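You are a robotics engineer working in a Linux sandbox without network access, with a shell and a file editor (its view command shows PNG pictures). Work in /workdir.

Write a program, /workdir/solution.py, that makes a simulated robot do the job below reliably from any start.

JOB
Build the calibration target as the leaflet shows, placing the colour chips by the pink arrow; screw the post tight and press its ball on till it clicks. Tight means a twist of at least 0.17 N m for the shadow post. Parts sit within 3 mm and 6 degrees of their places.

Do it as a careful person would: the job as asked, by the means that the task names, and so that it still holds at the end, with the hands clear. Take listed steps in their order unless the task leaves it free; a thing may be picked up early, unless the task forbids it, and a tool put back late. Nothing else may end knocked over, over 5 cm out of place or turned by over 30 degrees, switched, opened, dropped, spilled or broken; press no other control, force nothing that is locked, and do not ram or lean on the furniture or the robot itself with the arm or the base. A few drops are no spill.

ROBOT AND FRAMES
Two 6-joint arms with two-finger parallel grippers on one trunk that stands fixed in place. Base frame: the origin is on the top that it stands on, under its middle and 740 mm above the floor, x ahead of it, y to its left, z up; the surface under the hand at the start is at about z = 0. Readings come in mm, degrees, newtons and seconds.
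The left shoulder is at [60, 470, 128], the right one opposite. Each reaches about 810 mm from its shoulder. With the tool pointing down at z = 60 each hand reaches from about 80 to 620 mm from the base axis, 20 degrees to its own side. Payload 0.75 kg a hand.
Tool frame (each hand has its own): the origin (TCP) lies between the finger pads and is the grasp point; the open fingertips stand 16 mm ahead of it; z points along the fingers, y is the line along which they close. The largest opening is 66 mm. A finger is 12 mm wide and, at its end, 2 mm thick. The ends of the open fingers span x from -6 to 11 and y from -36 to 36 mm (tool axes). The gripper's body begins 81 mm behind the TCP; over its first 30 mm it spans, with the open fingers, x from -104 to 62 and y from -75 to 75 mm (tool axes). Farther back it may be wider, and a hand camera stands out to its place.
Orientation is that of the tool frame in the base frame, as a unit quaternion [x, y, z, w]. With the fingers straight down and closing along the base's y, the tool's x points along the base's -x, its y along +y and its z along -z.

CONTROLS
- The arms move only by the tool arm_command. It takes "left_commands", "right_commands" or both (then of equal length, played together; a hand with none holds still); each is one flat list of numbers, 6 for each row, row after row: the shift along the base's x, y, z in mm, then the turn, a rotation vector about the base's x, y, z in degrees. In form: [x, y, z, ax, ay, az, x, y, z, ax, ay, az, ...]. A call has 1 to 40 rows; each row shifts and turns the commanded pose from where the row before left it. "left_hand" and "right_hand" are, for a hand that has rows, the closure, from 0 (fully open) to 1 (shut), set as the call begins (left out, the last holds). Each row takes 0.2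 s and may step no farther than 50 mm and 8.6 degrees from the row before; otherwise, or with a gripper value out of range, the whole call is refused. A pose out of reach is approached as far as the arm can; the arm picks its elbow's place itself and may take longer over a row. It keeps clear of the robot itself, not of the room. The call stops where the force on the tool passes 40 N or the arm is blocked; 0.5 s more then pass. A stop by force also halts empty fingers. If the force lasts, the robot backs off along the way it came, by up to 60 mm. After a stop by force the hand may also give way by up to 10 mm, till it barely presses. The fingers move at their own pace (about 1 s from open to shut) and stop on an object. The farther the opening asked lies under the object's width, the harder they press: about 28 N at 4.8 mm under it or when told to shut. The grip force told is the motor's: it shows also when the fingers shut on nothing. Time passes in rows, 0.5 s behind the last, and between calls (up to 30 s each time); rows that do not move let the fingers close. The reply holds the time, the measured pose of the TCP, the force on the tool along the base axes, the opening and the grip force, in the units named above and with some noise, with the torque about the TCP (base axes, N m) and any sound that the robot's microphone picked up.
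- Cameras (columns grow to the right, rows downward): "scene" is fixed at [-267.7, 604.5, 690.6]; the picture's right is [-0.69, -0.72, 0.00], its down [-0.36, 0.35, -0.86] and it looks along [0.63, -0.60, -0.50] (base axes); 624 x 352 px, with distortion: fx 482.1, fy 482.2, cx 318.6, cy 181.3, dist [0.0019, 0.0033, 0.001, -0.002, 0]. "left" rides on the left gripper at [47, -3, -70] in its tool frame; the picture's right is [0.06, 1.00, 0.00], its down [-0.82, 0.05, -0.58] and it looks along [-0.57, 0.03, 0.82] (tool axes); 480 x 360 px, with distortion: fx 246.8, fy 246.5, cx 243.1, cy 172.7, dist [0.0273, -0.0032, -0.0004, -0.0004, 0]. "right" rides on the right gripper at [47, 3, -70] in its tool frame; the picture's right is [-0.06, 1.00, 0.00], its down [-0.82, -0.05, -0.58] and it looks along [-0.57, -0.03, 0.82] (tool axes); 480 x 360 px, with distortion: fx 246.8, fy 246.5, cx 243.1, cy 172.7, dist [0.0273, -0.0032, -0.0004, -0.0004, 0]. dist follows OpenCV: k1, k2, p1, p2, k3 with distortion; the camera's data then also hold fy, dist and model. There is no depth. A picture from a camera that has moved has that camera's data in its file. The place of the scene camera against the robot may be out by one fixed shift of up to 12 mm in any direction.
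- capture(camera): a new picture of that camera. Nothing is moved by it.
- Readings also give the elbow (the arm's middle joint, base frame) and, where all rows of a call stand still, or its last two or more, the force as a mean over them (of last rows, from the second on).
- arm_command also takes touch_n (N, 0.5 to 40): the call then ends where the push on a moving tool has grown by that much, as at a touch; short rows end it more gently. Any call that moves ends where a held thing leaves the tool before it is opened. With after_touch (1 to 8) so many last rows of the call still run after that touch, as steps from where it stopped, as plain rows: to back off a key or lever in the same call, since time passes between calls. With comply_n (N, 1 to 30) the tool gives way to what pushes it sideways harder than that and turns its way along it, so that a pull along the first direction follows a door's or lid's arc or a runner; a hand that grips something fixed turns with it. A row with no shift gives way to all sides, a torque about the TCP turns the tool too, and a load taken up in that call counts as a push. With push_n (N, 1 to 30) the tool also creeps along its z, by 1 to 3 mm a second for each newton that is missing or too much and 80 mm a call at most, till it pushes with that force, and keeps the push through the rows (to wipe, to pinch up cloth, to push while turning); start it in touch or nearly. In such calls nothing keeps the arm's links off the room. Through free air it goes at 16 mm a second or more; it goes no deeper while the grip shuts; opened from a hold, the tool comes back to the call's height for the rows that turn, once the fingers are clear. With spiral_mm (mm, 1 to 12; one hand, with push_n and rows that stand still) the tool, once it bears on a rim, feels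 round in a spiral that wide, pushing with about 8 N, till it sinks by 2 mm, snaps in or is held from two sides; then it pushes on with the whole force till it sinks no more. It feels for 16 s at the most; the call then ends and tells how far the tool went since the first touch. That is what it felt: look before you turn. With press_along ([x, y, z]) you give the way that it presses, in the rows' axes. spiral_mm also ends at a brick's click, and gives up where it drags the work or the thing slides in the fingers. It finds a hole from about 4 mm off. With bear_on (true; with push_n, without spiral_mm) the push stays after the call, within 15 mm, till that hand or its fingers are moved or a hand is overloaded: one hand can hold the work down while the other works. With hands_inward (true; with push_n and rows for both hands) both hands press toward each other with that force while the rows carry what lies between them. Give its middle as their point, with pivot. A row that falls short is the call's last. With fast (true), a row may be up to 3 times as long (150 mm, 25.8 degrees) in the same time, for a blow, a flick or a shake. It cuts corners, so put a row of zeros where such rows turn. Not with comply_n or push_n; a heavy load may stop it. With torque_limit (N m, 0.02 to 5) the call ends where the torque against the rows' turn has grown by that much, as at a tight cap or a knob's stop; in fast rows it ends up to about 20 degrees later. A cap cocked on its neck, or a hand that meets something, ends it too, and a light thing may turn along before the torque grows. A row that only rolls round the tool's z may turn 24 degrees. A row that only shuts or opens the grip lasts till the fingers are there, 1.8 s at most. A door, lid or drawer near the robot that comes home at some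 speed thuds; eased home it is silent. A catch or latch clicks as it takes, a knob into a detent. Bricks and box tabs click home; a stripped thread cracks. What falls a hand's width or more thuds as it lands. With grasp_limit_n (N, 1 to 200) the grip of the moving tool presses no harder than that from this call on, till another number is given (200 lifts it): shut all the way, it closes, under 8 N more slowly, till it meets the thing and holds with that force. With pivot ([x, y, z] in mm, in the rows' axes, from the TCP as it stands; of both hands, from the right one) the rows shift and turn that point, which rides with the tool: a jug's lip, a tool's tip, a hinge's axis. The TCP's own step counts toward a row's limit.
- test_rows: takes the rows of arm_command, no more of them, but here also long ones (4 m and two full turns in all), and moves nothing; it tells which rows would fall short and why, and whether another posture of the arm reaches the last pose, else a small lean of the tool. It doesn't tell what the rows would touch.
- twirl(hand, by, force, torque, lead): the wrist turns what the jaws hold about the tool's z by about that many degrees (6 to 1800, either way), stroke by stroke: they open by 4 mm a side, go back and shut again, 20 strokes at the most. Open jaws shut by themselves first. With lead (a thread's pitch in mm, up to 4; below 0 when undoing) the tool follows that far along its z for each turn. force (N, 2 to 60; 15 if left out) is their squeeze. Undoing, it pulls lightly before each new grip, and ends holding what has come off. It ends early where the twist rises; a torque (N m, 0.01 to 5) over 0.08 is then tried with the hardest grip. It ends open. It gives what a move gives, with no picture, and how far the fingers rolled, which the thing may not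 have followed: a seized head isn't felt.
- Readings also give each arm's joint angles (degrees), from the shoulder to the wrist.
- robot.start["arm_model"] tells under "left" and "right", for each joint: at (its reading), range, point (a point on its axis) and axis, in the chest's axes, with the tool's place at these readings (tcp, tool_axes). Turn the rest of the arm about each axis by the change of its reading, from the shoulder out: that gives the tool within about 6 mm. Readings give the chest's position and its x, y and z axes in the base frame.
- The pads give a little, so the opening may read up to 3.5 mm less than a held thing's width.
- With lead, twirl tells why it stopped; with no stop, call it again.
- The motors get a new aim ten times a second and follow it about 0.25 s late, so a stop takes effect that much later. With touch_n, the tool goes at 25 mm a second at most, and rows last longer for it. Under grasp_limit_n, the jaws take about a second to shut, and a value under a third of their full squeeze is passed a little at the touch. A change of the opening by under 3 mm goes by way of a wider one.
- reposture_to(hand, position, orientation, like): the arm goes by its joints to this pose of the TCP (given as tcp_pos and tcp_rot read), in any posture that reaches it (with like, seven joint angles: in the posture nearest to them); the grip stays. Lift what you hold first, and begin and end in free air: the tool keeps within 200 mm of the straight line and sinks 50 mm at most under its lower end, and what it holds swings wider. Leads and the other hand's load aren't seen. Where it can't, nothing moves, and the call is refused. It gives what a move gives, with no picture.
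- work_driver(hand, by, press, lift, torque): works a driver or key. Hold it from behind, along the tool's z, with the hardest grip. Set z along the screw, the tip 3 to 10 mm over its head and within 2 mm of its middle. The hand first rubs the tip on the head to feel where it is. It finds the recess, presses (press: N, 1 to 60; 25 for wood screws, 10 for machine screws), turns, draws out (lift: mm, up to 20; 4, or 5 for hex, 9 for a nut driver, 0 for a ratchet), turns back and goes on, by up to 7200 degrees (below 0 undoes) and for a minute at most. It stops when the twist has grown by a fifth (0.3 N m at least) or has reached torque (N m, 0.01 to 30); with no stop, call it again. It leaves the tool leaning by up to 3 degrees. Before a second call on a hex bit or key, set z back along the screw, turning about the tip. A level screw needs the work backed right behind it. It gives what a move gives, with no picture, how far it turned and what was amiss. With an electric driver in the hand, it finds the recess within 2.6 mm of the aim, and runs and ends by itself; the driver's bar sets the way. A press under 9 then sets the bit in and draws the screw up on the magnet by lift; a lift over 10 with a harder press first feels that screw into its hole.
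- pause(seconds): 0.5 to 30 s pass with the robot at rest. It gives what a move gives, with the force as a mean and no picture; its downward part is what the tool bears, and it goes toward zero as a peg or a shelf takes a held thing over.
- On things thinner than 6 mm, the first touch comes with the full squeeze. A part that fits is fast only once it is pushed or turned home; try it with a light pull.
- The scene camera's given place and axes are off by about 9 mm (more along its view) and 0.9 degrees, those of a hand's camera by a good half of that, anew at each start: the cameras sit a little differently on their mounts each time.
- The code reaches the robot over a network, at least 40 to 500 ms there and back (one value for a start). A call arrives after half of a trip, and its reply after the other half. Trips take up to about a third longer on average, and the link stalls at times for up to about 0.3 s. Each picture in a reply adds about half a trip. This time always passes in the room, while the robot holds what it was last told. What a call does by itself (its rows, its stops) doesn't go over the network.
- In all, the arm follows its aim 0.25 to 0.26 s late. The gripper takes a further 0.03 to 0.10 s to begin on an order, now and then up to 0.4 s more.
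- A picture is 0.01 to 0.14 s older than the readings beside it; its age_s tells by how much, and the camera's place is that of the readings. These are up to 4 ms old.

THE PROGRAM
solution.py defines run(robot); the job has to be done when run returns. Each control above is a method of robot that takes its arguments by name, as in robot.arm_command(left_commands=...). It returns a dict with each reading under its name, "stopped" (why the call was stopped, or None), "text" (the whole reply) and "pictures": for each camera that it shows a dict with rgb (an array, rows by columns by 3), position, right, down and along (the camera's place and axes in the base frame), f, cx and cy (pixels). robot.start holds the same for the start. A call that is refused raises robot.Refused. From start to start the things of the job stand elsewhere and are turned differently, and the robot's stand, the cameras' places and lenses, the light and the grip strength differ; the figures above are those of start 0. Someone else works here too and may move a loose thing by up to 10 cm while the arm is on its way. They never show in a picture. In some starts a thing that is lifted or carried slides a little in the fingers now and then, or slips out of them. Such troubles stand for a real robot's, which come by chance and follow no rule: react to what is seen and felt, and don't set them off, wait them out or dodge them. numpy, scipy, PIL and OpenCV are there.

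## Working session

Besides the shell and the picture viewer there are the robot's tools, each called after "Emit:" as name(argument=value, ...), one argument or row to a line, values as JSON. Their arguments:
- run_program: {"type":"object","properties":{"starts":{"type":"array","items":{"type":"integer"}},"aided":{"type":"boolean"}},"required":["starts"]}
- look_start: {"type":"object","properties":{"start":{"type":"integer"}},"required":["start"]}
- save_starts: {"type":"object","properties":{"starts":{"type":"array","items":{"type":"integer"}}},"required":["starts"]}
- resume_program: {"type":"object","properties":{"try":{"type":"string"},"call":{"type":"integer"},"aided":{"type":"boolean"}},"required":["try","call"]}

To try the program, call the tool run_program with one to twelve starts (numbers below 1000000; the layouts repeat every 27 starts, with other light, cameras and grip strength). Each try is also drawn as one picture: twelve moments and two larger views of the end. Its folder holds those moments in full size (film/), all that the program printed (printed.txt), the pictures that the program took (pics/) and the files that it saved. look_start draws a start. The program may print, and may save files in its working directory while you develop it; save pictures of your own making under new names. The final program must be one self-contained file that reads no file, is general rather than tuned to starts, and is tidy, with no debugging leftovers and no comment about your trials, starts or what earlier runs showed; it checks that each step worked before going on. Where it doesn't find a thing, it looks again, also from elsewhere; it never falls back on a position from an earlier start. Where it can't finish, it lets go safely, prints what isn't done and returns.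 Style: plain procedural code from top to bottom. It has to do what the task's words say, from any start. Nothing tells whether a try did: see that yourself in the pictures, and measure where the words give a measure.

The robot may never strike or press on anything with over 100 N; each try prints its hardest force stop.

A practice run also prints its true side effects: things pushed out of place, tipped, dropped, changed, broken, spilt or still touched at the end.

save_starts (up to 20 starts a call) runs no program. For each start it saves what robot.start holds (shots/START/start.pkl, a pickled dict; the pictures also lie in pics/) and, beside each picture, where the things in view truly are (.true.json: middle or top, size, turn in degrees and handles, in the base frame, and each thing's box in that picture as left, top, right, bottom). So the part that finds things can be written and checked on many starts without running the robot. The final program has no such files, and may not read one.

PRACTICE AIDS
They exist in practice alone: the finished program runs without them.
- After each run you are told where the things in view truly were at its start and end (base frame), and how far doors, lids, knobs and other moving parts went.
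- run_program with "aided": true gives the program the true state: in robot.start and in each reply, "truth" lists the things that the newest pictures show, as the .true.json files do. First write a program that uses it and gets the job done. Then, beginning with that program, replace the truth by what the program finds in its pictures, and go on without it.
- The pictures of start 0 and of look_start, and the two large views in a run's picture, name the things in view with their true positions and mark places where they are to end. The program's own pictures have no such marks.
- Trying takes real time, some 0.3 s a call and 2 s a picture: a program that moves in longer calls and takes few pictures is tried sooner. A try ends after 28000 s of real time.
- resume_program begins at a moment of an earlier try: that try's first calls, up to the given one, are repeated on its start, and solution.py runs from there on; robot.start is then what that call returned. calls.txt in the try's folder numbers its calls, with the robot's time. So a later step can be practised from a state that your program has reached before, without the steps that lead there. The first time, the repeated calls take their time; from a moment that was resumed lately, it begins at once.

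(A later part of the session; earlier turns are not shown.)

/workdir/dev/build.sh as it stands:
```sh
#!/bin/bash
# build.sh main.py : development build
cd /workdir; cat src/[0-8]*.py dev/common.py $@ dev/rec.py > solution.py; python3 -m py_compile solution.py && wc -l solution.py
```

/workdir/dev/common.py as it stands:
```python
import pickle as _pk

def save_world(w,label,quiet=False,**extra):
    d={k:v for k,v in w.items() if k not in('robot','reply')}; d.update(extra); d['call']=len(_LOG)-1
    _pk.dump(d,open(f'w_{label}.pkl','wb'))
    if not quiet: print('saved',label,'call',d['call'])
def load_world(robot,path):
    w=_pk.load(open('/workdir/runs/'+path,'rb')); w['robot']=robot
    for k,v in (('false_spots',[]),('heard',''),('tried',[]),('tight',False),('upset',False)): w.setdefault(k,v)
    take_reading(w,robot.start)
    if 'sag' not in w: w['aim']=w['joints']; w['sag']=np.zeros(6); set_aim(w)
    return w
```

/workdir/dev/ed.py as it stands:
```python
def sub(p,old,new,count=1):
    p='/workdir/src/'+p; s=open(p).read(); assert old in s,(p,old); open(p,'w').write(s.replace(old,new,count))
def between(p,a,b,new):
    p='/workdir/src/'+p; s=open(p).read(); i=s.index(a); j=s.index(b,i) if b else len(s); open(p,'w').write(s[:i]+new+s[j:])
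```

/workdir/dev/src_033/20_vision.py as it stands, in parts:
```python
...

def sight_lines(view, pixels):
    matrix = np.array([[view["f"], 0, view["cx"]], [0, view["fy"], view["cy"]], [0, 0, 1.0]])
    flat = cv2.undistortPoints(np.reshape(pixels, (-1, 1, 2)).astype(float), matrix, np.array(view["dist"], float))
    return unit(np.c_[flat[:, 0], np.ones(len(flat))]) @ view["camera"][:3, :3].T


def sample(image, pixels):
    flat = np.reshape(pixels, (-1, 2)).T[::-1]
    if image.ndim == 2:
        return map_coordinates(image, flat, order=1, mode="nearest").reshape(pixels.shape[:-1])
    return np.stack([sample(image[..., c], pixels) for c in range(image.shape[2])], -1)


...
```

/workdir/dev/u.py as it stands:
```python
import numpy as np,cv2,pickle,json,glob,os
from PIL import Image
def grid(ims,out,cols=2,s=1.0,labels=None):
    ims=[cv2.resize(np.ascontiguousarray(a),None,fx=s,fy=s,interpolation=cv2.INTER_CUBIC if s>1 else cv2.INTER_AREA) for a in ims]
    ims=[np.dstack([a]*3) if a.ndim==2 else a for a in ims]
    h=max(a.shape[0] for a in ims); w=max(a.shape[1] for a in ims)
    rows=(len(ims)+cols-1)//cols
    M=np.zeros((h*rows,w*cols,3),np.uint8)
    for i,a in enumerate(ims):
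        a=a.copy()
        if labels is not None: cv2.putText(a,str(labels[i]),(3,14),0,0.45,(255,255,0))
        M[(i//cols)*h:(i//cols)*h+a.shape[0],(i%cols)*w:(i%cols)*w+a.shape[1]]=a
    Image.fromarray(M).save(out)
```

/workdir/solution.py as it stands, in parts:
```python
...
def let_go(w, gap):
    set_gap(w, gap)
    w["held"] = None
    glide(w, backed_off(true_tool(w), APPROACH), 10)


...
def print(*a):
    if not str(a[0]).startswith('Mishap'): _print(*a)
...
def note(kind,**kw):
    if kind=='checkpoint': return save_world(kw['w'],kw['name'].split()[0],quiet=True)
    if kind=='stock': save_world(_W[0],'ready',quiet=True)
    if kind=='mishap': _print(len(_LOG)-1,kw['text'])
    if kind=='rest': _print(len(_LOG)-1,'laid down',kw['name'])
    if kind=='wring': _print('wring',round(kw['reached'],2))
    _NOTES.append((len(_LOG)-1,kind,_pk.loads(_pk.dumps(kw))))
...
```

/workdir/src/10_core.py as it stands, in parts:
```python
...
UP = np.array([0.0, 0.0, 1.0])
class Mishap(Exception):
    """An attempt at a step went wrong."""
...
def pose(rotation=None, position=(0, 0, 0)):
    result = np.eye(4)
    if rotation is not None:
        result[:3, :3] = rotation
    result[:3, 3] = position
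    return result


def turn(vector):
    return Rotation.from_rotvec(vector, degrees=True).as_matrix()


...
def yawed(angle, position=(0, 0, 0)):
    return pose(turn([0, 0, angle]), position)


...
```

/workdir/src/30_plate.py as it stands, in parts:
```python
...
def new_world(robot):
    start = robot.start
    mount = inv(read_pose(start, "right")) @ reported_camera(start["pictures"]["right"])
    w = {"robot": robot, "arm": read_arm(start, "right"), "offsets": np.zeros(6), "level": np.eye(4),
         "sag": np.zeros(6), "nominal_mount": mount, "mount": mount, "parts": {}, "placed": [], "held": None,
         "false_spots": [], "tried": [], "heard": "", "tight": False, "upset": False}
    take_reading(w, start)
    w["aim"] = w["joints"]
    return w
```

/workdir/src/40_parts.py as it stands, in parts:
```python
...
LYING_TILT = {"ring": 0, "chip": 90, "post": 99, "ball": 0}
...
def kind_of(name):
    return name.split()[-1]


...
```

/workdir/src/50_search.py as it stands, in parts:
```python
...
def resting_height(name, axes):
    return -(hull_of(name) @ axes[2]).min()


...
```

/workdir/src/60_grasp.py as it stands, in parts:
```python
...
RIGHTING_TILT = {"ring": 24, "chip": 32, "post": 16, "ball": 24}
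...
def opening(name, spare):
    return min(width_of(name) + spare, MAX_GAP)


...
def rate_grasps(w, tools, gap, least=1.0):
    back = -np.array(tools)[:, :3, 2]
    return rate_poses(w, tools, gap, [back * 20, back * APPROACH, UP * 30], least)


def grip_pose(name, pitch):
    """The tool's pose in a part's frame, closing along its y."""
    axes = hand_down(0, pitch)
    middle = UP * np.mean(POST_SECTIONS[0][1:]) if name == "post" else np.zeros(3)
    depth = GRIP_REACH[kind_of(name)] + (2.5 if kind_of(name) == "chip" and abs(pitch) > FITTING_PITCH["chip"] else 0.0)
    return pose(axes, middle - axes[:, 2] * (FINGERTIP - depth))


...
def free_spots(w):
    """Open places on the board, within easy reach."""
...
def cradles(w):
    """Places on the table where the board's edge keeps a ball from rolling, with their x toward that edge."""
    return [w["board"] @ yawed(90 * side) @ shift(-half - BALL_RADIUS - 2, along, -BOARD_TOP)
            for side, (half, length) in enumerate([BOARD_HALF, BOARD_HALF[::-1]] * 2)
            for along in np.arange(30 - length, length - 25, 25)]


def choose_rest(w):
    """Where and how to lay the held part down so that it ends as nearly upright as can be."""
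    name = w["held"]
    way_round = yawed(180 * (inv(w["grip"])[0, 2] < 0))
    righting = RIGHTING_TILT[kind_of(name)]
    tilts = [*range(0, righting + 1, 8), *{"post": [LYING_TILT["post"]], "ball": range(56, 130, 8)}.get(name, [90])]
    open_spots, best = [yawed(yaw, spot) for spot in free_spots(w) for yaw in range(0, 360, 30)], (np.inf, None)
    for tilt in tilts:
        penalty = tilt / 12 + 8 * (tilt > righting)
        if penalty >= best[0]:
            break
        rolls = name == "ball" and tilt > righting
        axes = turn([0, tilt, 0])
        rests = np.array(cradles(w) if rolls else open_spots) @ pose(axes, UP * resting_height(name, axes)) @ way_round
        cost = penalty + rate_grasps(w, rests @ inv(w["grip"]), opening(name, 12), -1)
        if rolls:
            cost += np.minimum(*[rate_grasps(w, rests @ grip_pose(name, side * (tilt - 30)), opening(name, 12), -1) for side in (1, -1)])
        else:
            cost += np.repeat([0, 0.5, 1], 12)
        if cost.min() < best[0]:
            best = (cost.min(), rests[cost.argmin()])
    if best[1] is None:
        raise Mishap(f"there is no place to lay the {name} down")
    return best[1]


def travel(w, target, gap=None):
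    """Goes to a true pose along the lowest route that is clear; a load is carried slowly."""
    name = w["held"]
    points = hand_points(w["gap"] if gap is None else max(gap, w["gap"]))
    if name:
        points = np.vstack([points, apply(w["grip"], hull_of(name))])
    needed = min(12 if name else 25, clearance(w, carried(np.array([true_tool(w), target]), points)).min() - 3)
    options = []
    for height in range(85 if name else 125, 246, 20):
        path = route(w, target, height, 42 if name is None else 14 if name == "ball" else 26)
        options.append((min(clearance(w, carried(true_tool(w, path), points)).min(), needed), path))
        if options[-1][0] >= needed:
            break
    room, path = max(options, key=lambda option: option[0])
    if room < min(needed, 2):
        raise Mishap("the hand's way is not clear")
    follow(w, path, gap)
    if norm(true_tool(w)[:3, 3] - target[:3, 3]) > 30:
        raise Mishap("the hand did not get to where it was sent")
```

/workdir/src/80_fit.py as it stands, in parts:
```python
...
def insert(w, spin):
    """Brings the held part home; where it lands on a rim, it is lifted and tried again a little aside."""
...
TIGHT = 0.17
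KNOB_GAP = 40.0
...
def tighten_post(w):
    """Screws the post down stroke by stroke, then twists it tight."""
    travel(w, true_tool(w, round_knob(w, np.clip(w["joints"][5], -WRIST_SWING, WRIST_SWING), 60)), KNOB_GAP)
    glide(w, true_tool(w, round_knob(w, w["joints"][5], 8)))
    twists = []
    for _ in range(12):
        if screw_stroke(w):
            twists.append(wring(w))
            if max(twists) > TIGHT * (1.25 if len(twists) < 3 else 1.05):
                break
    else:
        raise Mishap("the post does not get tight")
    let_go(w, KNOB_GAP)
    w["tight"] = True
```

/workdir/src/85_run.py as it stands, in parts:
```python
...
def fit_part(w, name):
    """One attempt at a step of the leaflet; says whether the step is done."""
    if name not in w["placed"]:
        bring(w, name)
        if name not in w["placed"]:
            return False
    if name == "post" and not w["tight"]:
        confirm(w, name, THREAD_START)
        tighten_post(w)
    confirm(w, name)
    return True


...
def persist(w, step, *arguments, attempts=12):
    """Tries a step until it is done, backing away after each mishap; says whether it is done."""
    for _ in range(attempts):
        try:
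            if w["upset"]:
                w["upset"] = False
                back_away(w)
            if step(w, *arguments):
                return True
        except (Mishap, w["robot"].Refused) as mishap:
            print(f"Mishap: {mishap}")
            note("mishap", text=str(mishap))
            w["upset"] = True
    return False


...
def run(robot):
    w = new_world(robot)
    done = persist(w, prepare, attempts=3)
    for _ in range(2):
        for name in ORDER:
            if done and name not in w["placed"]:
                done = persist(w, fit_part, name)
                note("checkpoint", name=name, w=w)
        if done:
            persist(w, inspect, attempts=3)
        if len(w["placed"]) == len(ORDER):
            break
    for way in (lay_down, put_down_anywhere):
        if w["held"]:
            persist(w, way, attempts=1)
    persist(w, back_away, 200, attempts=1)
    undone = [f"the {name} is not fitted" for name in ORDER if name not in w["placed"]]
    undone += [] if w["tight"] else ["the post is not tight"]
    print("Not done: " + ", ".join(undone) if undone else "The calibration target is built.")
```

View /tmp/a.png

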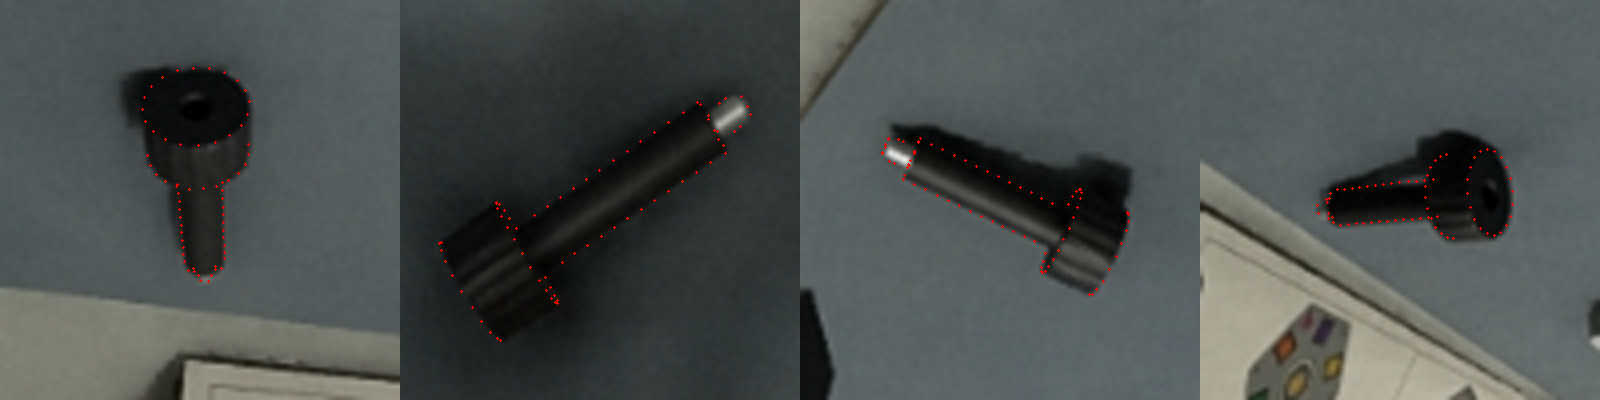

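```bash
cd /workdir; bash dev/build.sh dev/exp22.py; ls -d runs/033_start57* runs/033_start64*
```

```text
1906 solution.py
runs/033_start57
runs/033_start64
```

Emit:
resume_program(
  try="033_start57",
  call=284,
)

```text
start 57: the program ran to its end; ended at 1003 s after 239 calls; force stops 0; side effects: none; picture: runs/040_start57/film.png
truly, at the start (base frame, mm): target plate middle [360.0, -187.0, 30.0], turned -90.0 degrees; black target ring middle [326.0, -439.0, 17.0], turned -95.0 degrees; grey target ring middle [460.0, -519.0, 14.0], turned 8.0 degrees; white target ring middle [256.0, -370.0, 17.0], turned -127.0 degrees; red colour chip middle [430.0, 13.0, 19.0], turned -82.0 degrees; orange colour chip middle [385.0, 2.0, 19.0], turned 102.0 degrees; yellow colour chip middle [267.0, 45.0, 19.0], turned 173.0 degrees; green colour chip middle [467.0, -33.0, 19.0], turned 6.0 degrees; blue colour chip middle [299.0, -45.0, 19.0], turned -170.0 degrees; purple colour chip middle [195.0, -66.0, 9.0], turned 24.0 degrees; shadow post middle [418.0, -423.0, 42.0], turned -61.0 degrees; post ball middle [285.0, -486.0, 20.0], turned 10.0 degrees; blue t-shirt middle [508.0, 408.0, 39.0], its own corners (two of the hem, then the upper outer ends) [[569.0, 433.0, 5.0], [518.0, 386.0, 5.0], [401.0, 419.0, 5.0], [484.0, 448.0, 5.0]], the middle of its top edge [492.0, 428.0, 82.0], 17% lying open; laundry basket middle [490.0, 287.0, 38.0], turned -180.0 degrees; target kit board middle [360.0, -232.0, 8.0], turned -90.0 degrees; orange t-shirt middle [480.0, 189.0, 39.0], its own corners (two of the hem, then the upper outer ends) [[475.0, 108.0, 6.0], [457.0, 184.0, 5.0], [578.0, 205.0, 5.0], [407.0, 128.0, 7.0]], the middle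 of its top edge [533.0, 281.0, 6.0], 17% lying open
truly, at the end (base frame, mm): target plate middle [360.0, -187.0, 30.0], turned -90.0 degrees; black target ring middle [360.0, -186.0, 32.0], turned -62.0 degrees; grey target ring middle [360.0, -186.0, 33.0], turned 141.0 degrees; white target ring middle [359.0, -186.0, 33.0], turned -112.0 degrees; red colour chip middle [420.0, -187.0, 35.0], turned -90.0 degrees; orange colour chip middle [330.0, -238.0, 35.0], turned 150.0 degrees; yellow colour chip middle [331.0, -135.0, 35.0], turned 120.0 degrees; green colour chip middle [390.0, -238.0, 35.0], turned 30.0 degrees; blue colour chip middle [390.0, -135.0, 35.0], turned 150.0 degrees; purple colour chip middle [300.0, -186.0, 35.0], turned 0.0 degrees; shadow post middle [360.0, -187.0, 70.0], turned -173.0 degrees; post ball middle [285.0, -486.0, 20.0], turned 10.0 degrees; target kit board middle [360.0, -232.0, 8.0], turned -90.0 degrees; blue t-shirt middle [508.0, 408.0, 39.0], its own corners (two of the hem, then the upper outer ends) [[569.0, 433.0, 5.0], [518.0, 386.0, 5.0], [401.0, 419.0, 5.0], [484.0, 448.0, 5.0]], the middle of its top edge [492.0, 428.0, 82.0], 17% lying open; leaflet middle [633.0, -188.0, 133.0], turned -89.0 degrees; laundry basket middle [490.0, 287.0, 38.0], turned -180.0 degrees
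case 033_start57 284
41 laid down post
59 laid down post
76 laid down post
95 laid down post
112 laid down post
wring 0.28
The calibration target is built.
cpu 27.9 calls 239
```

```bash
cd /workdir; python3 dev/show.py 040_start57 2>&1 | cut -c1-200 | head -75
```

```text
5 locate post 0.73 (array([ 430. , -420.4,   42.1]), 0, array([ 0.3, -0. ,  0.6]))
7 pregrasp post 0.67 0.66 (array([-0.1, -0.3, -0.3]), 0) pitch 0.0 gap 40.0
8 arrive  {'attempt': 0, 'miss': array([1.03, 0.7 , 1.2 ]), 'along': -1.2}
9 arrive  {'attempt': 1, 'miss': array([ 0.19,  0.28, -0.54]), 'along': 0.54}
10 descended post {'miss': array([-0.84,  0.49, -0.13])}
11 closed post {'gap': 23.3}
21 locate post 0.22 (array([ 446. , -416.1,   41.6]), 0, array([6.2, 1.2, 0.1]))
25 look_for post 0.64 (array([ 473.5, -406.8,   20.2]), 99, array([ 33.6,  10.5, -21.3]))
29 locate post 0.73 (array([ 473.4, -406.9,   19.7]), 99, array([-0.1, -0.1, -0.5]))
31 pregrasp post 0.68 0.69 (array([ 0. , -0.2, -0.1]), 99) pitch 97.5 gap 40.0
32 arrive  {'attempt': 0, 'miss': array([0.05, 1.36, 0.33]), 'along': -0.41}
33 arrive  {'attempt': 1, 'miss': array([-0.77,  0.22,  0.21]), 'along': -0.21}
34 descended post {'miss': array([1.03, 0.62, 0.21])}
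35 closed post {'gap': 23.3}
37 grip post 0.85 [-0.4 -0.2  0.1  0.1  0.1  0.8] | 0.85 [-0.5 -0.2  0.3  0.1  0.1  0.8] at [-24.7  -0.2  15.9]
39 grip post 0.82 [-0.  -0.   0.   0.  -0.   0.1] | 0.82 [-0.  -0.   0.   0.   0.   0.1] at [-24.7  -0.2  15.9]
40 arrive  {'attempt': 0, 'miss': array([-0.34,  0.47, -1.49]), 'along': 1.49}
41 rest post [ 431.8 -419.4   19.2] 99 [-0.3  0.7  0.2 -0.1 -0.1  0.5]
47 locate post 0.68 (array([ 431.6, -418.6,   19.7]), 99, array([0.1, 0.2, 0.2]))
49 pregrasp post 0.63 0.7 (array([-0.2, -0.1, -0. ]), 99) pitch 82.5 gap 40.0
50 arrive  {'attempt': 0, 'miss': array([ 1.9 , -0.59,  0.58]), 'along': -1.09}
51 arrive  {'attempt': 1, 'miss': array([-0.23,  0.75, -0.38]), 'along': 0.42}
52 descended post {'miss': array([-0.03,  1.26, -0.83])}
53 closed post {'gap': 23.2}
55 grip post 0.81 [-0.2  0.   0.1  0.  -0.1 -0.3] | 0.81 [-0.4  0.   0.3  0.  -0.1 -0.4] at [-24.5   0.    9.5]
57 grip post 0.81 [-0.   0.   0.   0.  -0.  -0.1] | 0.81 [-0.   0.   0.1  0.  -0.  -0.1] at [-24.6   0.    9.6]
58 arrive  {'attempt': 0, 'miss': array([-0.15, -0.9 , -2.06]), 'along': 2.06}
59 rest post [ 416.8 -419.5   19.2] 99 [-0.  -0.8  0.3 -0.1  0.1 -0.3]
65 locate post 0.66 (array([ 417.1, -420.2,   20.1]), 99, array([0.3, 0.2, 0.6]))
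67 pregrasp post 0.63 0.65 (array([-0.2, -0.1,  0. ]), 99) pitch 75.0 gap 40.0
68 arrive  {'attempt': 0, 'miss': array([-0.26, -0.71, -0.83]), 'along': 0.87}
69 descended post {'miss': array([ 1.  , -0.16,  0.24])}
70 closed post {'gap': 23.2}
72 grip post 0.87 [-0.2 -0.2  0.5 -0.1 -0.1  0.5] | 0.87 [-0.3 -0.2  0.6 -0.1 -0.1  0.6] at [-24.8  -0.2   6.8]
74 grip post 0.87 [-0.1 -0.   0.1 -0.   0.   0.1] | 0.87 [-0.1 -0.   0.2 -0.   0.   0.1] at [-24.9  -0.2   6.9]
75 arrive  {'attempt': 0, 'miss': array([-1.32,  0.7 ,  0.58]), 'along': -0.58}
76 rest post [ 401.8 -419.6   19.2] 99 [-2.   0.5  0.2 -0.   0.5 -0.3]
82 locate post 0.68 (array([ 399.9, -418.4,   20.7]), 99, array([0.2, 0.8, 1.2]))
84 pregrasp post 0.68 0.7 (array([-0.1, -0. , -0. ]), 99) pitch 75.0 gap 40.0
85 arrive  {'attempt': 0, 'miss': array([-1.22,  0.48,  1.82]), 'along': -1.16}
86 arrive  {'attempt': 1, 'miss': array([ 1.48, -2.12, -0.35]), 'along': -0.3}
87 arrive  {'attempt': 2, 'miss': array([ 0.32, -0.7 ,  0.57]), 'along': -0.66}
88 descended post {'miss': array([-1.  , -0.28, -0.31])}
89 closed post {'gap': 23.2}
91 grip post 0.87 [-0.6 -0.1  0.5  0.  -0.2 -0.1] | 0.88 [-0.7 -0.1  0.7  0.  -0.2 -0.1] at [-23.3  -0.1   7.2]
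93 grip post 0.89 [-0.1 -0.   0.2  0.  -0.1 -0. ] | 0.89 [-0.1 -0.   0.2  0.  -0.1 -0. ] at [-23.4  -0.1   7.4]
94 arrive  {'attempt': 0, 'miss': array([-0.85,  1.48, -0.93]), 'along': 0.93}
95 rest post [ 386.8 -419.7   19.2] 99 [-0.9  1.7  0.4 -0.1 -0.1  0.1]
101 locate post 0.68 (array([ 386.1, -419.4,   20.5]), 99, array([ 0.3, -1.4,  0.9]))
103 pregrasp post 0.65 0.65 (array([-0.1, -0. ,  0.1]), 99) pitch 67.5 gap 40.0
104 arrive  {'attempt': 0, 'miss': array([ 0.42, -0.53, -0.49]), 'along': 0.2}
105 descended post {'miss': array([-0.01,  0.81, -0.77])}
106 closed post {'gap': 23.2}
108 grip post 0.88 [-0.3 -0.1  0.7 -0.2 -0.2  0.5] | 0.89 [-0.5 -0.1  0.8 -0.2 -0.2  0.5] at [-22.9  -0.1   4.3]
110 grip post 0.83 [-0.1  0.   0.3 -0.  -0.2  0.1] | 0.83 [-0.2  0.1  0.5 -0.  -0.2  0. ] at [-23.   -0.1   4.6]
111 arrive  {'attempt': 0, 'miss': array([ 0.65, -0.96, -0.61]), 'along': 0.61}
112 rest post [ 371.8 -419.8   43.6] 16 [ 0.2 -0.8  0.5  0.  -0.1  0. ]
118 locate post 0.76 (array([ 371.8, -429.6,   42.5]), 0, array([-0.2, -9. , -1.6]))
120 pregrasp post 0.73 0.71 (array([-0.1,  0.1, -0.2]), 0) pitch 0.0 gap 40.0
121 arrive  {'attempt': 0, 'miss': array([ 1.54,  2.06, -1.79]), 'along': 1.8}
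122 arrive  {'attempt': 1, 'miss': array([-0.18, -2.3 , -1.15]), 'along': 1.15}
123 arrive  {'attempt': 2, 'miss': array([0.32, 0.82, 0.88]), 'along': -0.88}
124 descended post {'miss': array([-0.82,  1.02, -0.34])}
125 closed post {'gap': 23.8}
128 grip post 0.74 [ 0.1  0.2  0.2 -0.2  0.4  0. ] | 0.74 [ 0.   0.2  0.3 -0.2  0.4  0. ] at [  1.    0.2 -11.9]
128 plate 0.81 44 [-0.1  0.1 -0.2  0.  -0.   0.1]
129 arrive  {'attempt': 0, 'miss': array([0.97, 0.27, 0.02]), 'along': -0.02}
130 arrive  {'attempt': 1, 'miss': array([ 0.72,  0.37, -0.3 ]), 'along': 0.29}
131 arrive  {'attempt': 2, 'miss': array([ 0.51, -0.06, -0.23]), 'along': 0.22}
132 grip post 0.7 [-0.1 -0.   0.1  0.1 -0.1 -0. ] | 0.7 [-0.1 -0.   0.1  0.1 -0.  -0. ] at [  0.9   0.2 -11.9]
132 plate 0.82 43 [-0.1  0.1  0.  -0.  -0.  -0.1]
132 line_up post {'miss': array([-0.02,  0.08]), 'height': 12.13}
133 sunk post {'to': 8, 'at': array([-0.52, -0.18,  8.79]), 'force': array([1.1, 0.5, 3.3])}
134 sunk post {'to': 4, 'at': array([-0.37, -0.12,  4.24]), 'force': array([ 0.6, -1.4,  2.1])}
135 thread  {'height': 2.79}
```

```bash
cd /workdir; python3 - <<'E'
import sys; sys.path.insert(0,'dev')
from ed import *
between('60_grasp.py','def choose_rest(w):','def travel(','''def choose_rest(w):
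    """Where and how to lay the held part down so that it ends as nearly upright as can be.

    One that has to lie on its side is turned so that the next grasp can lean toward its top.
    """
    name = w["held"]
    way_round = yawed(180 * (inv(w["grip"])[0, 2] < 0))
    righting = RIGHTING_TILT[kind_of(name)]
    tilts = [*range(0, righting + 1, 8), *{"post": [LYING_TILT["post"]], "ball": range(56, 130, 8)}.get(name, [90])]
    open_spots, best = [yawed(yaw, spot) for spot in free_spots(w) for yaw in range(0, 360, 30)], (np.inf, None)
    for tilt in tilts:
        penalty = tilt / 12 + 8 * (tilt > righting)
        if penalty >= best[0]:
            break
        rolls = name == "ball" and tilt > righting
        axes = turn([0, tilt, 0])
        rests = np.array(cradles(w) if rolls else open_spots) @ pose(axes, UP * resting_height(name, axes)) @ way_round
        cost = penalty + rate_grasps(w, rests @ inv(w["grip"]), opening(name, 12), -1) + (0 if rolls else np.repeat([0, 0.5, 1], 12))
        if tilt > righting:
            lean = tilt - (38 if name == "post" else 30)
            cost += np.min([rate_grasps(w, rests @ grip_pose(name, pitch), opening(name, 12), -1) for pitch in (lean, -lean)],
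                           axis=0).clip(max=20)
        if cost.min() < best[0]:
            best = (cost.min(), rests[cost.argmin()])
    if best[1] is None:
        raise Mishap(f"there is no place to lay the {name} down")
    return best[1]


''')
E
bash dev/build.sh dev/exp22.py
```

```text
1909 solution.py
```

Emit:
resume_program(
  try="033_start57",
  call=284,
)

```text
start 57: the program ran to its end; ended at 899 s after 185 calls; force stops 0; side effects: none; picture: runs/041_start57/film.png
truly, at the start (base frame, mm): target plate middle [360.0, -187.0, 30.0], turned -90.0 degrees; black target ring middle [326.0, -439.0, 17.0], turned -95.0 degrees; grey target ring middle [460.0, -519.0, 14.0], turned 8.0 degrees; white target ring middle [256.0, -370.0, 17.0], turned -127.0 degrees; red colour chip middle [430.0, 13.0, 19.0], turned -82.0 degrees; orange colour chip middle [385.0, 2.0, 19.0], turned 102.0 degrees; yellow colour chip middle [267.0, 45.0, 19.0], turned 173.0 degrees; green colour chip middle [467.0, -33.0, 19.0], turned 6.0 degrees; blue colour chip middle [299.0, -45.0, 19.0], turned -170.0 degrees; purple colour chip middle [195.0, -66.0, 9.0], turned 24.0 degrees; shadow post middle [418.0, -423.0, 42.0], turned -61.0 degrees; post ball middle [285.0, -486.0, 20.0], turned 10.0 degrees; blue t-shirt middle [508.0, 408.0, 39.0], its own corners (two of the hem, then the upper outer ends) [[569.0, 433.0, 5.0], [518.0, 386.0, 5.0], [401.0, 419.0, 5.0], [484.0, 448.0, 5.0]], the middle of its top edge [492.0, 428.0, 82.0], 17% lying open; laundry basket middle [490.0, 287.0, 38.0], turned -180.0 degrees; target kit board middle [360.0, -232.0, 8.0], turned -90.0 degrees; orange t-shirt middle [480.0, 189.0, 39.0], its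 own corners (two of the hem, then the upper outer ends) [[475.0, 108.0, 6.0], [457.0, 184.0, 5.0], [578.0, 205.0, 5.0], [407.0, 128.0, 7.0]], the middle of its top edge [533.0, 281.0, 6.0], 17% lying open
truly, at the end (base frame, mm): target plate middle [360.0, -187.0, 30.0], turned -90.0 degrees; black target ring middle [360.0, -187.0, 32.0], turned -62.0 degrees; grey target ring middle [360.0, -186.0, 33.0], turned 141.0 degrees; white target ring middle [359.0, -186.0, 33.0], turned -112.0 degrees; red colour chip middle [420.0, -187.0, 35.0], turned -90.0 degrees; orange colour chip middle [330.0, -238.0, 35.0], turned 150.0 degrees; yellow colour chip middle [331.0, -135.0, 35.0], turned 120.0 degrees; green colour chip middle [390.0, -238.0, 35.0], turned 30.0 degrees; blue colour chip middle [390.0, -135.0, 35.0], turned 150.0 degrees; purple colour chip middle [300.0, -187.0, 35.0], turned 0.0 degrees; shadow post middle [360.0, -187.0, 70.0], turned 162.0 degrees; post ball middle [285.0, -486.0, 20.0], turned 10.0 degrees; target kit board middle [360.0, -232.0, 8.0], turned -90.0 degrees; blue t-shirt middle [508.0, 408.0, 39.0], its own corners (two of the hem, then the upper outer ends) [[569.0, 433.0, 5.0], [518.0, 386.0, 5.0], [401.0, 419.0, 5.0], [484.0, 448.0, 5.0]], the middle of its top edge [492.0, 428.0, 82.0], 17% lying open; leaflet middle [632.0, -188.0, 133.0], turned -89.0 degrees; laundry basket middle [490.0, 287.0, 38.0], turned -180.0 degrees
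case 033_start57 284
41 laid down post
59 laid down post
wring 0.27
The calibration target is built.
cpu 19.5 calls 185
```

Emit:
resume_program(
  try="033_start64",
  call=248,
)

```text
start 64: the program ran to its end; ended at 760 s after 171 calls; force stops 0; side effects: none; picture: runs/042_start64/film.png
truly, at the start (base frame, mm): target plate middle [360.0, -187.0, 30.0], turned -90.0 degrees; black target ring middle [305.0, -446.0, 17.0], turned -48.0 degrees; grey target ring middle [478.0, -467.0, 17.0], turned 45.0 degrees; white target ring middle [216.0, -457.0, 17.0], turned 15.0 degrees; red colour chip middle [436.0, 42.0, 19.0], turned 79.0 degrees; orange colour chip middle [302.0, 58.0, 14.0], turned -50.0 degrees; yellow colour chip middle [232.0, 24.0, 19.0], turned 27.0 degrees; green colour chip middle [426.0, -26.0, 19.0], turned 81.0 degrees; blue colour chip middle [248.0, -38.0, 19.0], turned -19.0 degrees; purple colour chip middle [176.0, -61.0, 9.0], turned 41.0 degrees; shadow post middle [281.0, -493.0, 42.0], turned 177.0 degrees; post ball middle [444.0, -398.0, 20.0], turned 34.0 degrees; blue t-shirt middle [508.0, 408.0, 39.0], its own corners (two of the hem, then the upper outer ends) [[569.0, 433.0, 5.0], [518.0, 386.0, 5.0], [401.0, 419.0, 5.0], [484.0, 448.0, 5.0]], the middle of its top edge [492.0, 428.0, 82.0], 17% lying open; laundry basket middle [490.0, 287.0, 38.0], turned -180.0 degrees; target kit board middle [360.0, -232.0, 8.0], turned -90.0 degrees; orange t-shirt middle [480.0, 189.0, 39.0], its own corners (two of the hem, then the upper outer ends) [[475.0, 108.0, 6.0], [457.0, 184.0, 5.0], [578.0, 205.0, 5.0], [407.0, 128.0, 7.0]], the middle of its top edge [533.0, 281.0, 6.0], 17%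 lying open
truly, at the end (base frame, mm): target plate middle [360.0, -187.0, 30.0], turned -90.0 degrees; black target ring middle [360.0, -187.0, 32.0], turned -19.0 degrees; grey target ring middle [360.0, -187.0, 33.0], turned 149.0 degrees; white target ring middle [361.0, -187.0, 33.0], turned 59.0 degrees; red colour chip middle [420.0, -187.0, 35.0], turned 0.0 degrees; orange colour chip middle [330.0, -239.0, 35.0], turned 149.0 degrees; yellow colour chip middle [330.0, -135.0, 35.0], turned 30.0 degrees; green colour chip middle [390.0, -239.0, 35.0], turned 30.0 degrees; blue colour chip middle [390.0, -135.0, 35.0], turned -30.0 degrees; purple colour chip middle [300.0, -188.0, 35.0], turned 0.0 degrees; shadow post middle [360.0, -187.0, 70.0], turned 79.0 degrees; post ball middle [444.0, -398.0, 20.0], turned 34.0 degrees; target kit board middle [360.0, -232.0, 8.0], turned -90.0 degrees; blue t-shirt middle [508.0, 408.0, 39.0], its own corners (two of the hem, then the upper outer ends) [[569.0, 433.0, 5.0], [518.0, 386.0, 5.0], [401.0, 419.0, 5.0], [484.0, 448.0, 5.0]], the middle of its top edge [492.0, 428.0, 82.0], 17% lying open; leaflet middle [630.0, -188.0, 133.0], turned -90.0 degrees; laundry basket middle [490.0, 287.0, 38.0], turned -180.0 degrees
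case 033_start64 248
39 laid down post
57 laid down post
wring 0.28
The calibration target is built.
cpu 21.6 calls 171
```

```bash
cd /workdir; python3 - <<'E'
import sys; sys.path.insert(0,'dev')
from ed import *
sub('30_plate.py','"heard": "", "tight": False,','"heard": "", "twist": 0.0,')
sub('80_fit.py','''    let_go(w, KNOB_GAP)
    w["tight"] = True''','''    let_go(w, KNOB_GAP)
    w["twist"] = max(twists)''')
sub('85_run.py','name == "post" and not w["tight"]','name == "post" and w["twist"] < TIGHT')
sub('85_run.py','''    undone += [] if w["tight"] else ["the post is not tight"]
    print("Not done: " + ", ".join(undone) if undone else "The calibration target is built.")''','''    if w["twist"] < TIGHT:
        undone.append("the post is not tight")
    if undone:
        print("Not done: " + ", ".join(undone))
    else:
        print(f"The calibration target is built; the post was tightened with {w['twist']:.2f} N m.")''')
sub('85_run.py','''except (Mishap, w["robot"].Refused) as mishap:''','''except (Mishap, np.linalg.LinAlgError, w["robot"].Refused) as mishap:''')
E
sed -i "s/('tight',False)/('twist',0.0)/" dev/common.py
cat > dev/final.py <<'E'
import glob,re,ast,sys
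src=''.join(open(f).read() for f in sorted(glob.glob('/workdir/src/[0-8]*.py')))
src=''.join(l for l in src.splitlines(True) if not re.match(r'\s*note\(',l))
assert 'note(' not in src
tree=ast.parse(src)
loads={n.id for n in ast.walk(tree) if isinstance(n,ast.Name) and isinstance(n.ctx,ast.Load)}
for n in tree.body:
    names=[n.name] if isinstance(n,(ast.FunctionDef,ast.ClassDef)) else [t.id for t in n.targets if isinstance(t,ast.Name)] if isinstance(n,ast.Assign) else [a.asname or a.name for a in n.names] if isinstance(n,(ast.Import,ast.ImportFrom)) else []
    for x in names:
        if x not in loads and x!='run': print('unused',x)
    if isinstance(n,ast.FunctionDef):
        L={m.id for m in ast.walk(n) if isinstance(m,ast.Name) and isinstance(m.ctx,ast.Load)}
        S={m.id for m in ast.walk(n) if isinstance(m,ast.Name) and isinstance(m.ctx,ast.Store)}|{a.arg for a in n.args.args}
        for x in S-L-{'_'}: print('unused local',n.name,x)
import builtins
defined={n.name for n in ast.walk(tree) if isinstance(n,(ast.FunctionDef,ast.ClassDef))}|{n.id for n in ast.walk(tree) if isinstance(n,ast.Name) and isinstance(n.ctx,ast.Store)}|{a.arg for a in ast.walk(tree) if isinstance(a,ast.arg)}|{a.asname or a.name for a in ast.walk(tree) if isinstance(a,ast.alias)}|set(dir(builtins))|{'mishap'}
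print('undefined',loads-defined)
for i,l in enumerate(src.splitlines(),1):
    if len(l)>124: print(i,len(l),l.strip()[:60])
open('/workdir/solution.py','w').write(src); print(len(src.splitlines()),'lines')
E
python3 dev/final.py; grep -n '"tight"' src/*
```

```text
unused sight_lines
undefined set()
204 126 take_reading(w, w["robot"].reposture_to(hand="right", positi
662 132 places = inv(first @ from_six(values[12:])) @ forward(w["arm
880 126 height = FRAME_HEIGHT * np.any([box_distance(apply(inv(pocke
934 129 return (np.abs((hue - HUES[name] + 180) % 360 - 180) < width
981 129 tilts = [0] + ([30] if uneven and name in RINGS else []) + (
1002 133 tilts = {"ring": (0, 14, 27, 40), "chip": (0, 17, 33, 57, 73
1011 135 resting = [next(place for _, place in starts if abs(tilt_of(
1068 130 for name in sorted(set(ORDER) - set(w["placed"]), key=lambda
1153 137 place = max((place @ symmetry for symmetry in symmetries_of(
1171 126 styles = [(size / 10 + 4 * (size > FITTING_PITCH[kind_of(nam
1226 133 cost = penalty + rate_grasps(w, rests @ inv(w["grip"]), open
1229 126 cost += np.min([rate_grasps(w, rests @ grip_pose(name, pitch
1328 130 tools = [backed_off(pose(hand_down(yaw, pitch), top), FINGER
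1387 145 points = pivot + turn([0, pitch, 0]) @ (w["grip"][:3, 3] - p
1391 127 slid, better, _ = fit_outline(views, max(starts, key=lambda 
1797 lines
```

```bash
cd /workdir; python3 - <<'E'
import sys; sys.path.insert(0,'dev')
from ed import *
s=open('src/20_vision.py').read(); i=s.index('def sight_lines'); j=s.index('def sample(')
open('dev/off.py','a').write('\n'+s[i:j]); between('20_vision.py','def sight_lines','def sample(','')
E
awk 'length>120 && !/^ *note\(/ {print FILENAME": "$0}' src/*.py | sed 's/src\///'
```

```text
10_core.py:         reply = take_reading(w, w["robot"].arm_command(right_commands=np.ravel(rows[first:first + 40]).tolist(), **options))
10_core.py:     take_reading(w, w["robot"].reposture_to(hand="right", position=aim[:3, 3].tolist(), like=w["reply"]["right_joint angles"],
30_plate.py:         rows.append(edge_rows(out * PLATE_APOTHEM + np.outer([-38, -32, -26, -20, 20, 26, 32, 38], along), along, -out, 1))
30_plate.py:             cv2.polylines(pattern, [np.round((corners[:, 1::-1] / cell + 50) * 16).astype(np.int32)], True, 1, 2, shift=4)
30_plate.py:         places = inv(first @ from_six(values[12:])) @ forward(w["arm"], joints + values[:6]) @ from_six(values[6:12]) @ mount @ seen
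40_parts.py:     rows = [rim_edges(outer, near, 32), rim_edges(inner, near, 12 if inner < 10 else 24), rim_edges(outer, -near, 16, eye)]
40_parts.py:     rows = [[half, y, z, 0, 1, 0, *below, *above] for (half, z), below, above in zip(CHIP_SECTIONS, normals, normals[1:])
50_search.py:     height = FRAME_HEIGHT * np.any([box_distance(apply(inv(pocket(index)), local)[..., :2], 15) < 0 for index in range(6)], 0)
50_search.py:     return (np.abs((hue - HUES[name] + 180) % 360 - 180) < width) & (saturation > (0.45 if width < 10 else 0.3)) & (value > 0.08)
50_search.py:         tilts = [0] + ([30] if uneven and name in RINGS else []) + ([LYING_TILT[name]] if name == "post" and w["placed"] else [])
50_search.py:     tilts = {"ring": (0, 14, 27, 40), "chip": (0, 17, 33, 57, 73, 90), "post": (0, 20, 75, 87, 99, 111), "ball": (0,)}[kind_of(name)]
50_search.py:     resting = [next(place for _, place in starts if abs(tilt_of(place) - tilt) < 1) for tilt in sorted({0, LYING_TILT[kind_of(name)]})]
50_search.py:         colour = sample(view["colour"], project(view, place[:3, 3] + grid(*[(-5, 0, 5)] * 3).reshape(-1, 3))) / w["white"]
50_search.py:     for name in sorted(set(ORDER) - set(w["placed"]), key=lambda name: (name not in HUES, name == "black ring", -width_of(name))):
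60_grasp.py:         rating = np.maximum(15 - room, 0) / 15 + np.abs(joints[:, 5]) / 500 + (np.maximum(7 - spare, 0) ** 2).sum(1) / 400
60_grasp.py:     place = max((place @ symmetry for symmetry in symmetries_of(name)), key=lambda option: np.trace(inv(model)[:3, :3] @ option[:3, :3]))
60_grasp.py:     styles = [(size / 10 + 4 * (size > FITTING_PITCH[kind_of(name)]) + skew ** 2 / 100 + narrowness, size, skew, spare, least)
60_grasp.py:             cost = rate_grasps(w, tools[usable], opening(name, spare), least) + penalty + 4 * np.abs(tools[usable, 2, 1])
60_grasp.py:     score = 200 + np.minimum(np.min(room, axis=0), 80) - 0.2 * np.maximum(np.abs(radius - 370) - 60, 0) - 0.04 * distance
60_grasp.py:         cost = penalty + rate_grasps(w, rests @ inv(w["grip"]), opening(name, 12), -1) + (0 if rolls else np.repeat([0, 0.5, 1], 12))
60_grasp.py:             cost += np.min([rate_grasps(w, rests @ grip_pose(name, pitch), opening(name, 12), -1) for pitch in (lean, -lean)],
70_handle.py:     tools = [backed_off(pose(hand_down(yaw, pitch), top), FINGERTIP) for yaw in range(0, 360, 30) for pitch in range(-30, 31, 15)]
70_handle.py:         points = pivot + turn([0, pitch, 0]) @ (w["grip"][:3, 3] - pivot) + grid(np.arange(-8, 8.1), [0], np.arange(-3, 9.1, 1.5)).reshape(-1, 3)
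70_handle.py:     slid, better, _ = fit_outline(views, max(starts, key=lambda start: start[0])[1], outline, [2, 1, 2, 2, 6, 2], (4, 3, 2, 2))
80_fit.py:         plate, share, count = fit_outline(views, w["plate"], plate_outline, [8, 8, 1, 0.3, 0.3, 6], (14, 10, 7, 5, 3, 2, 2))
```

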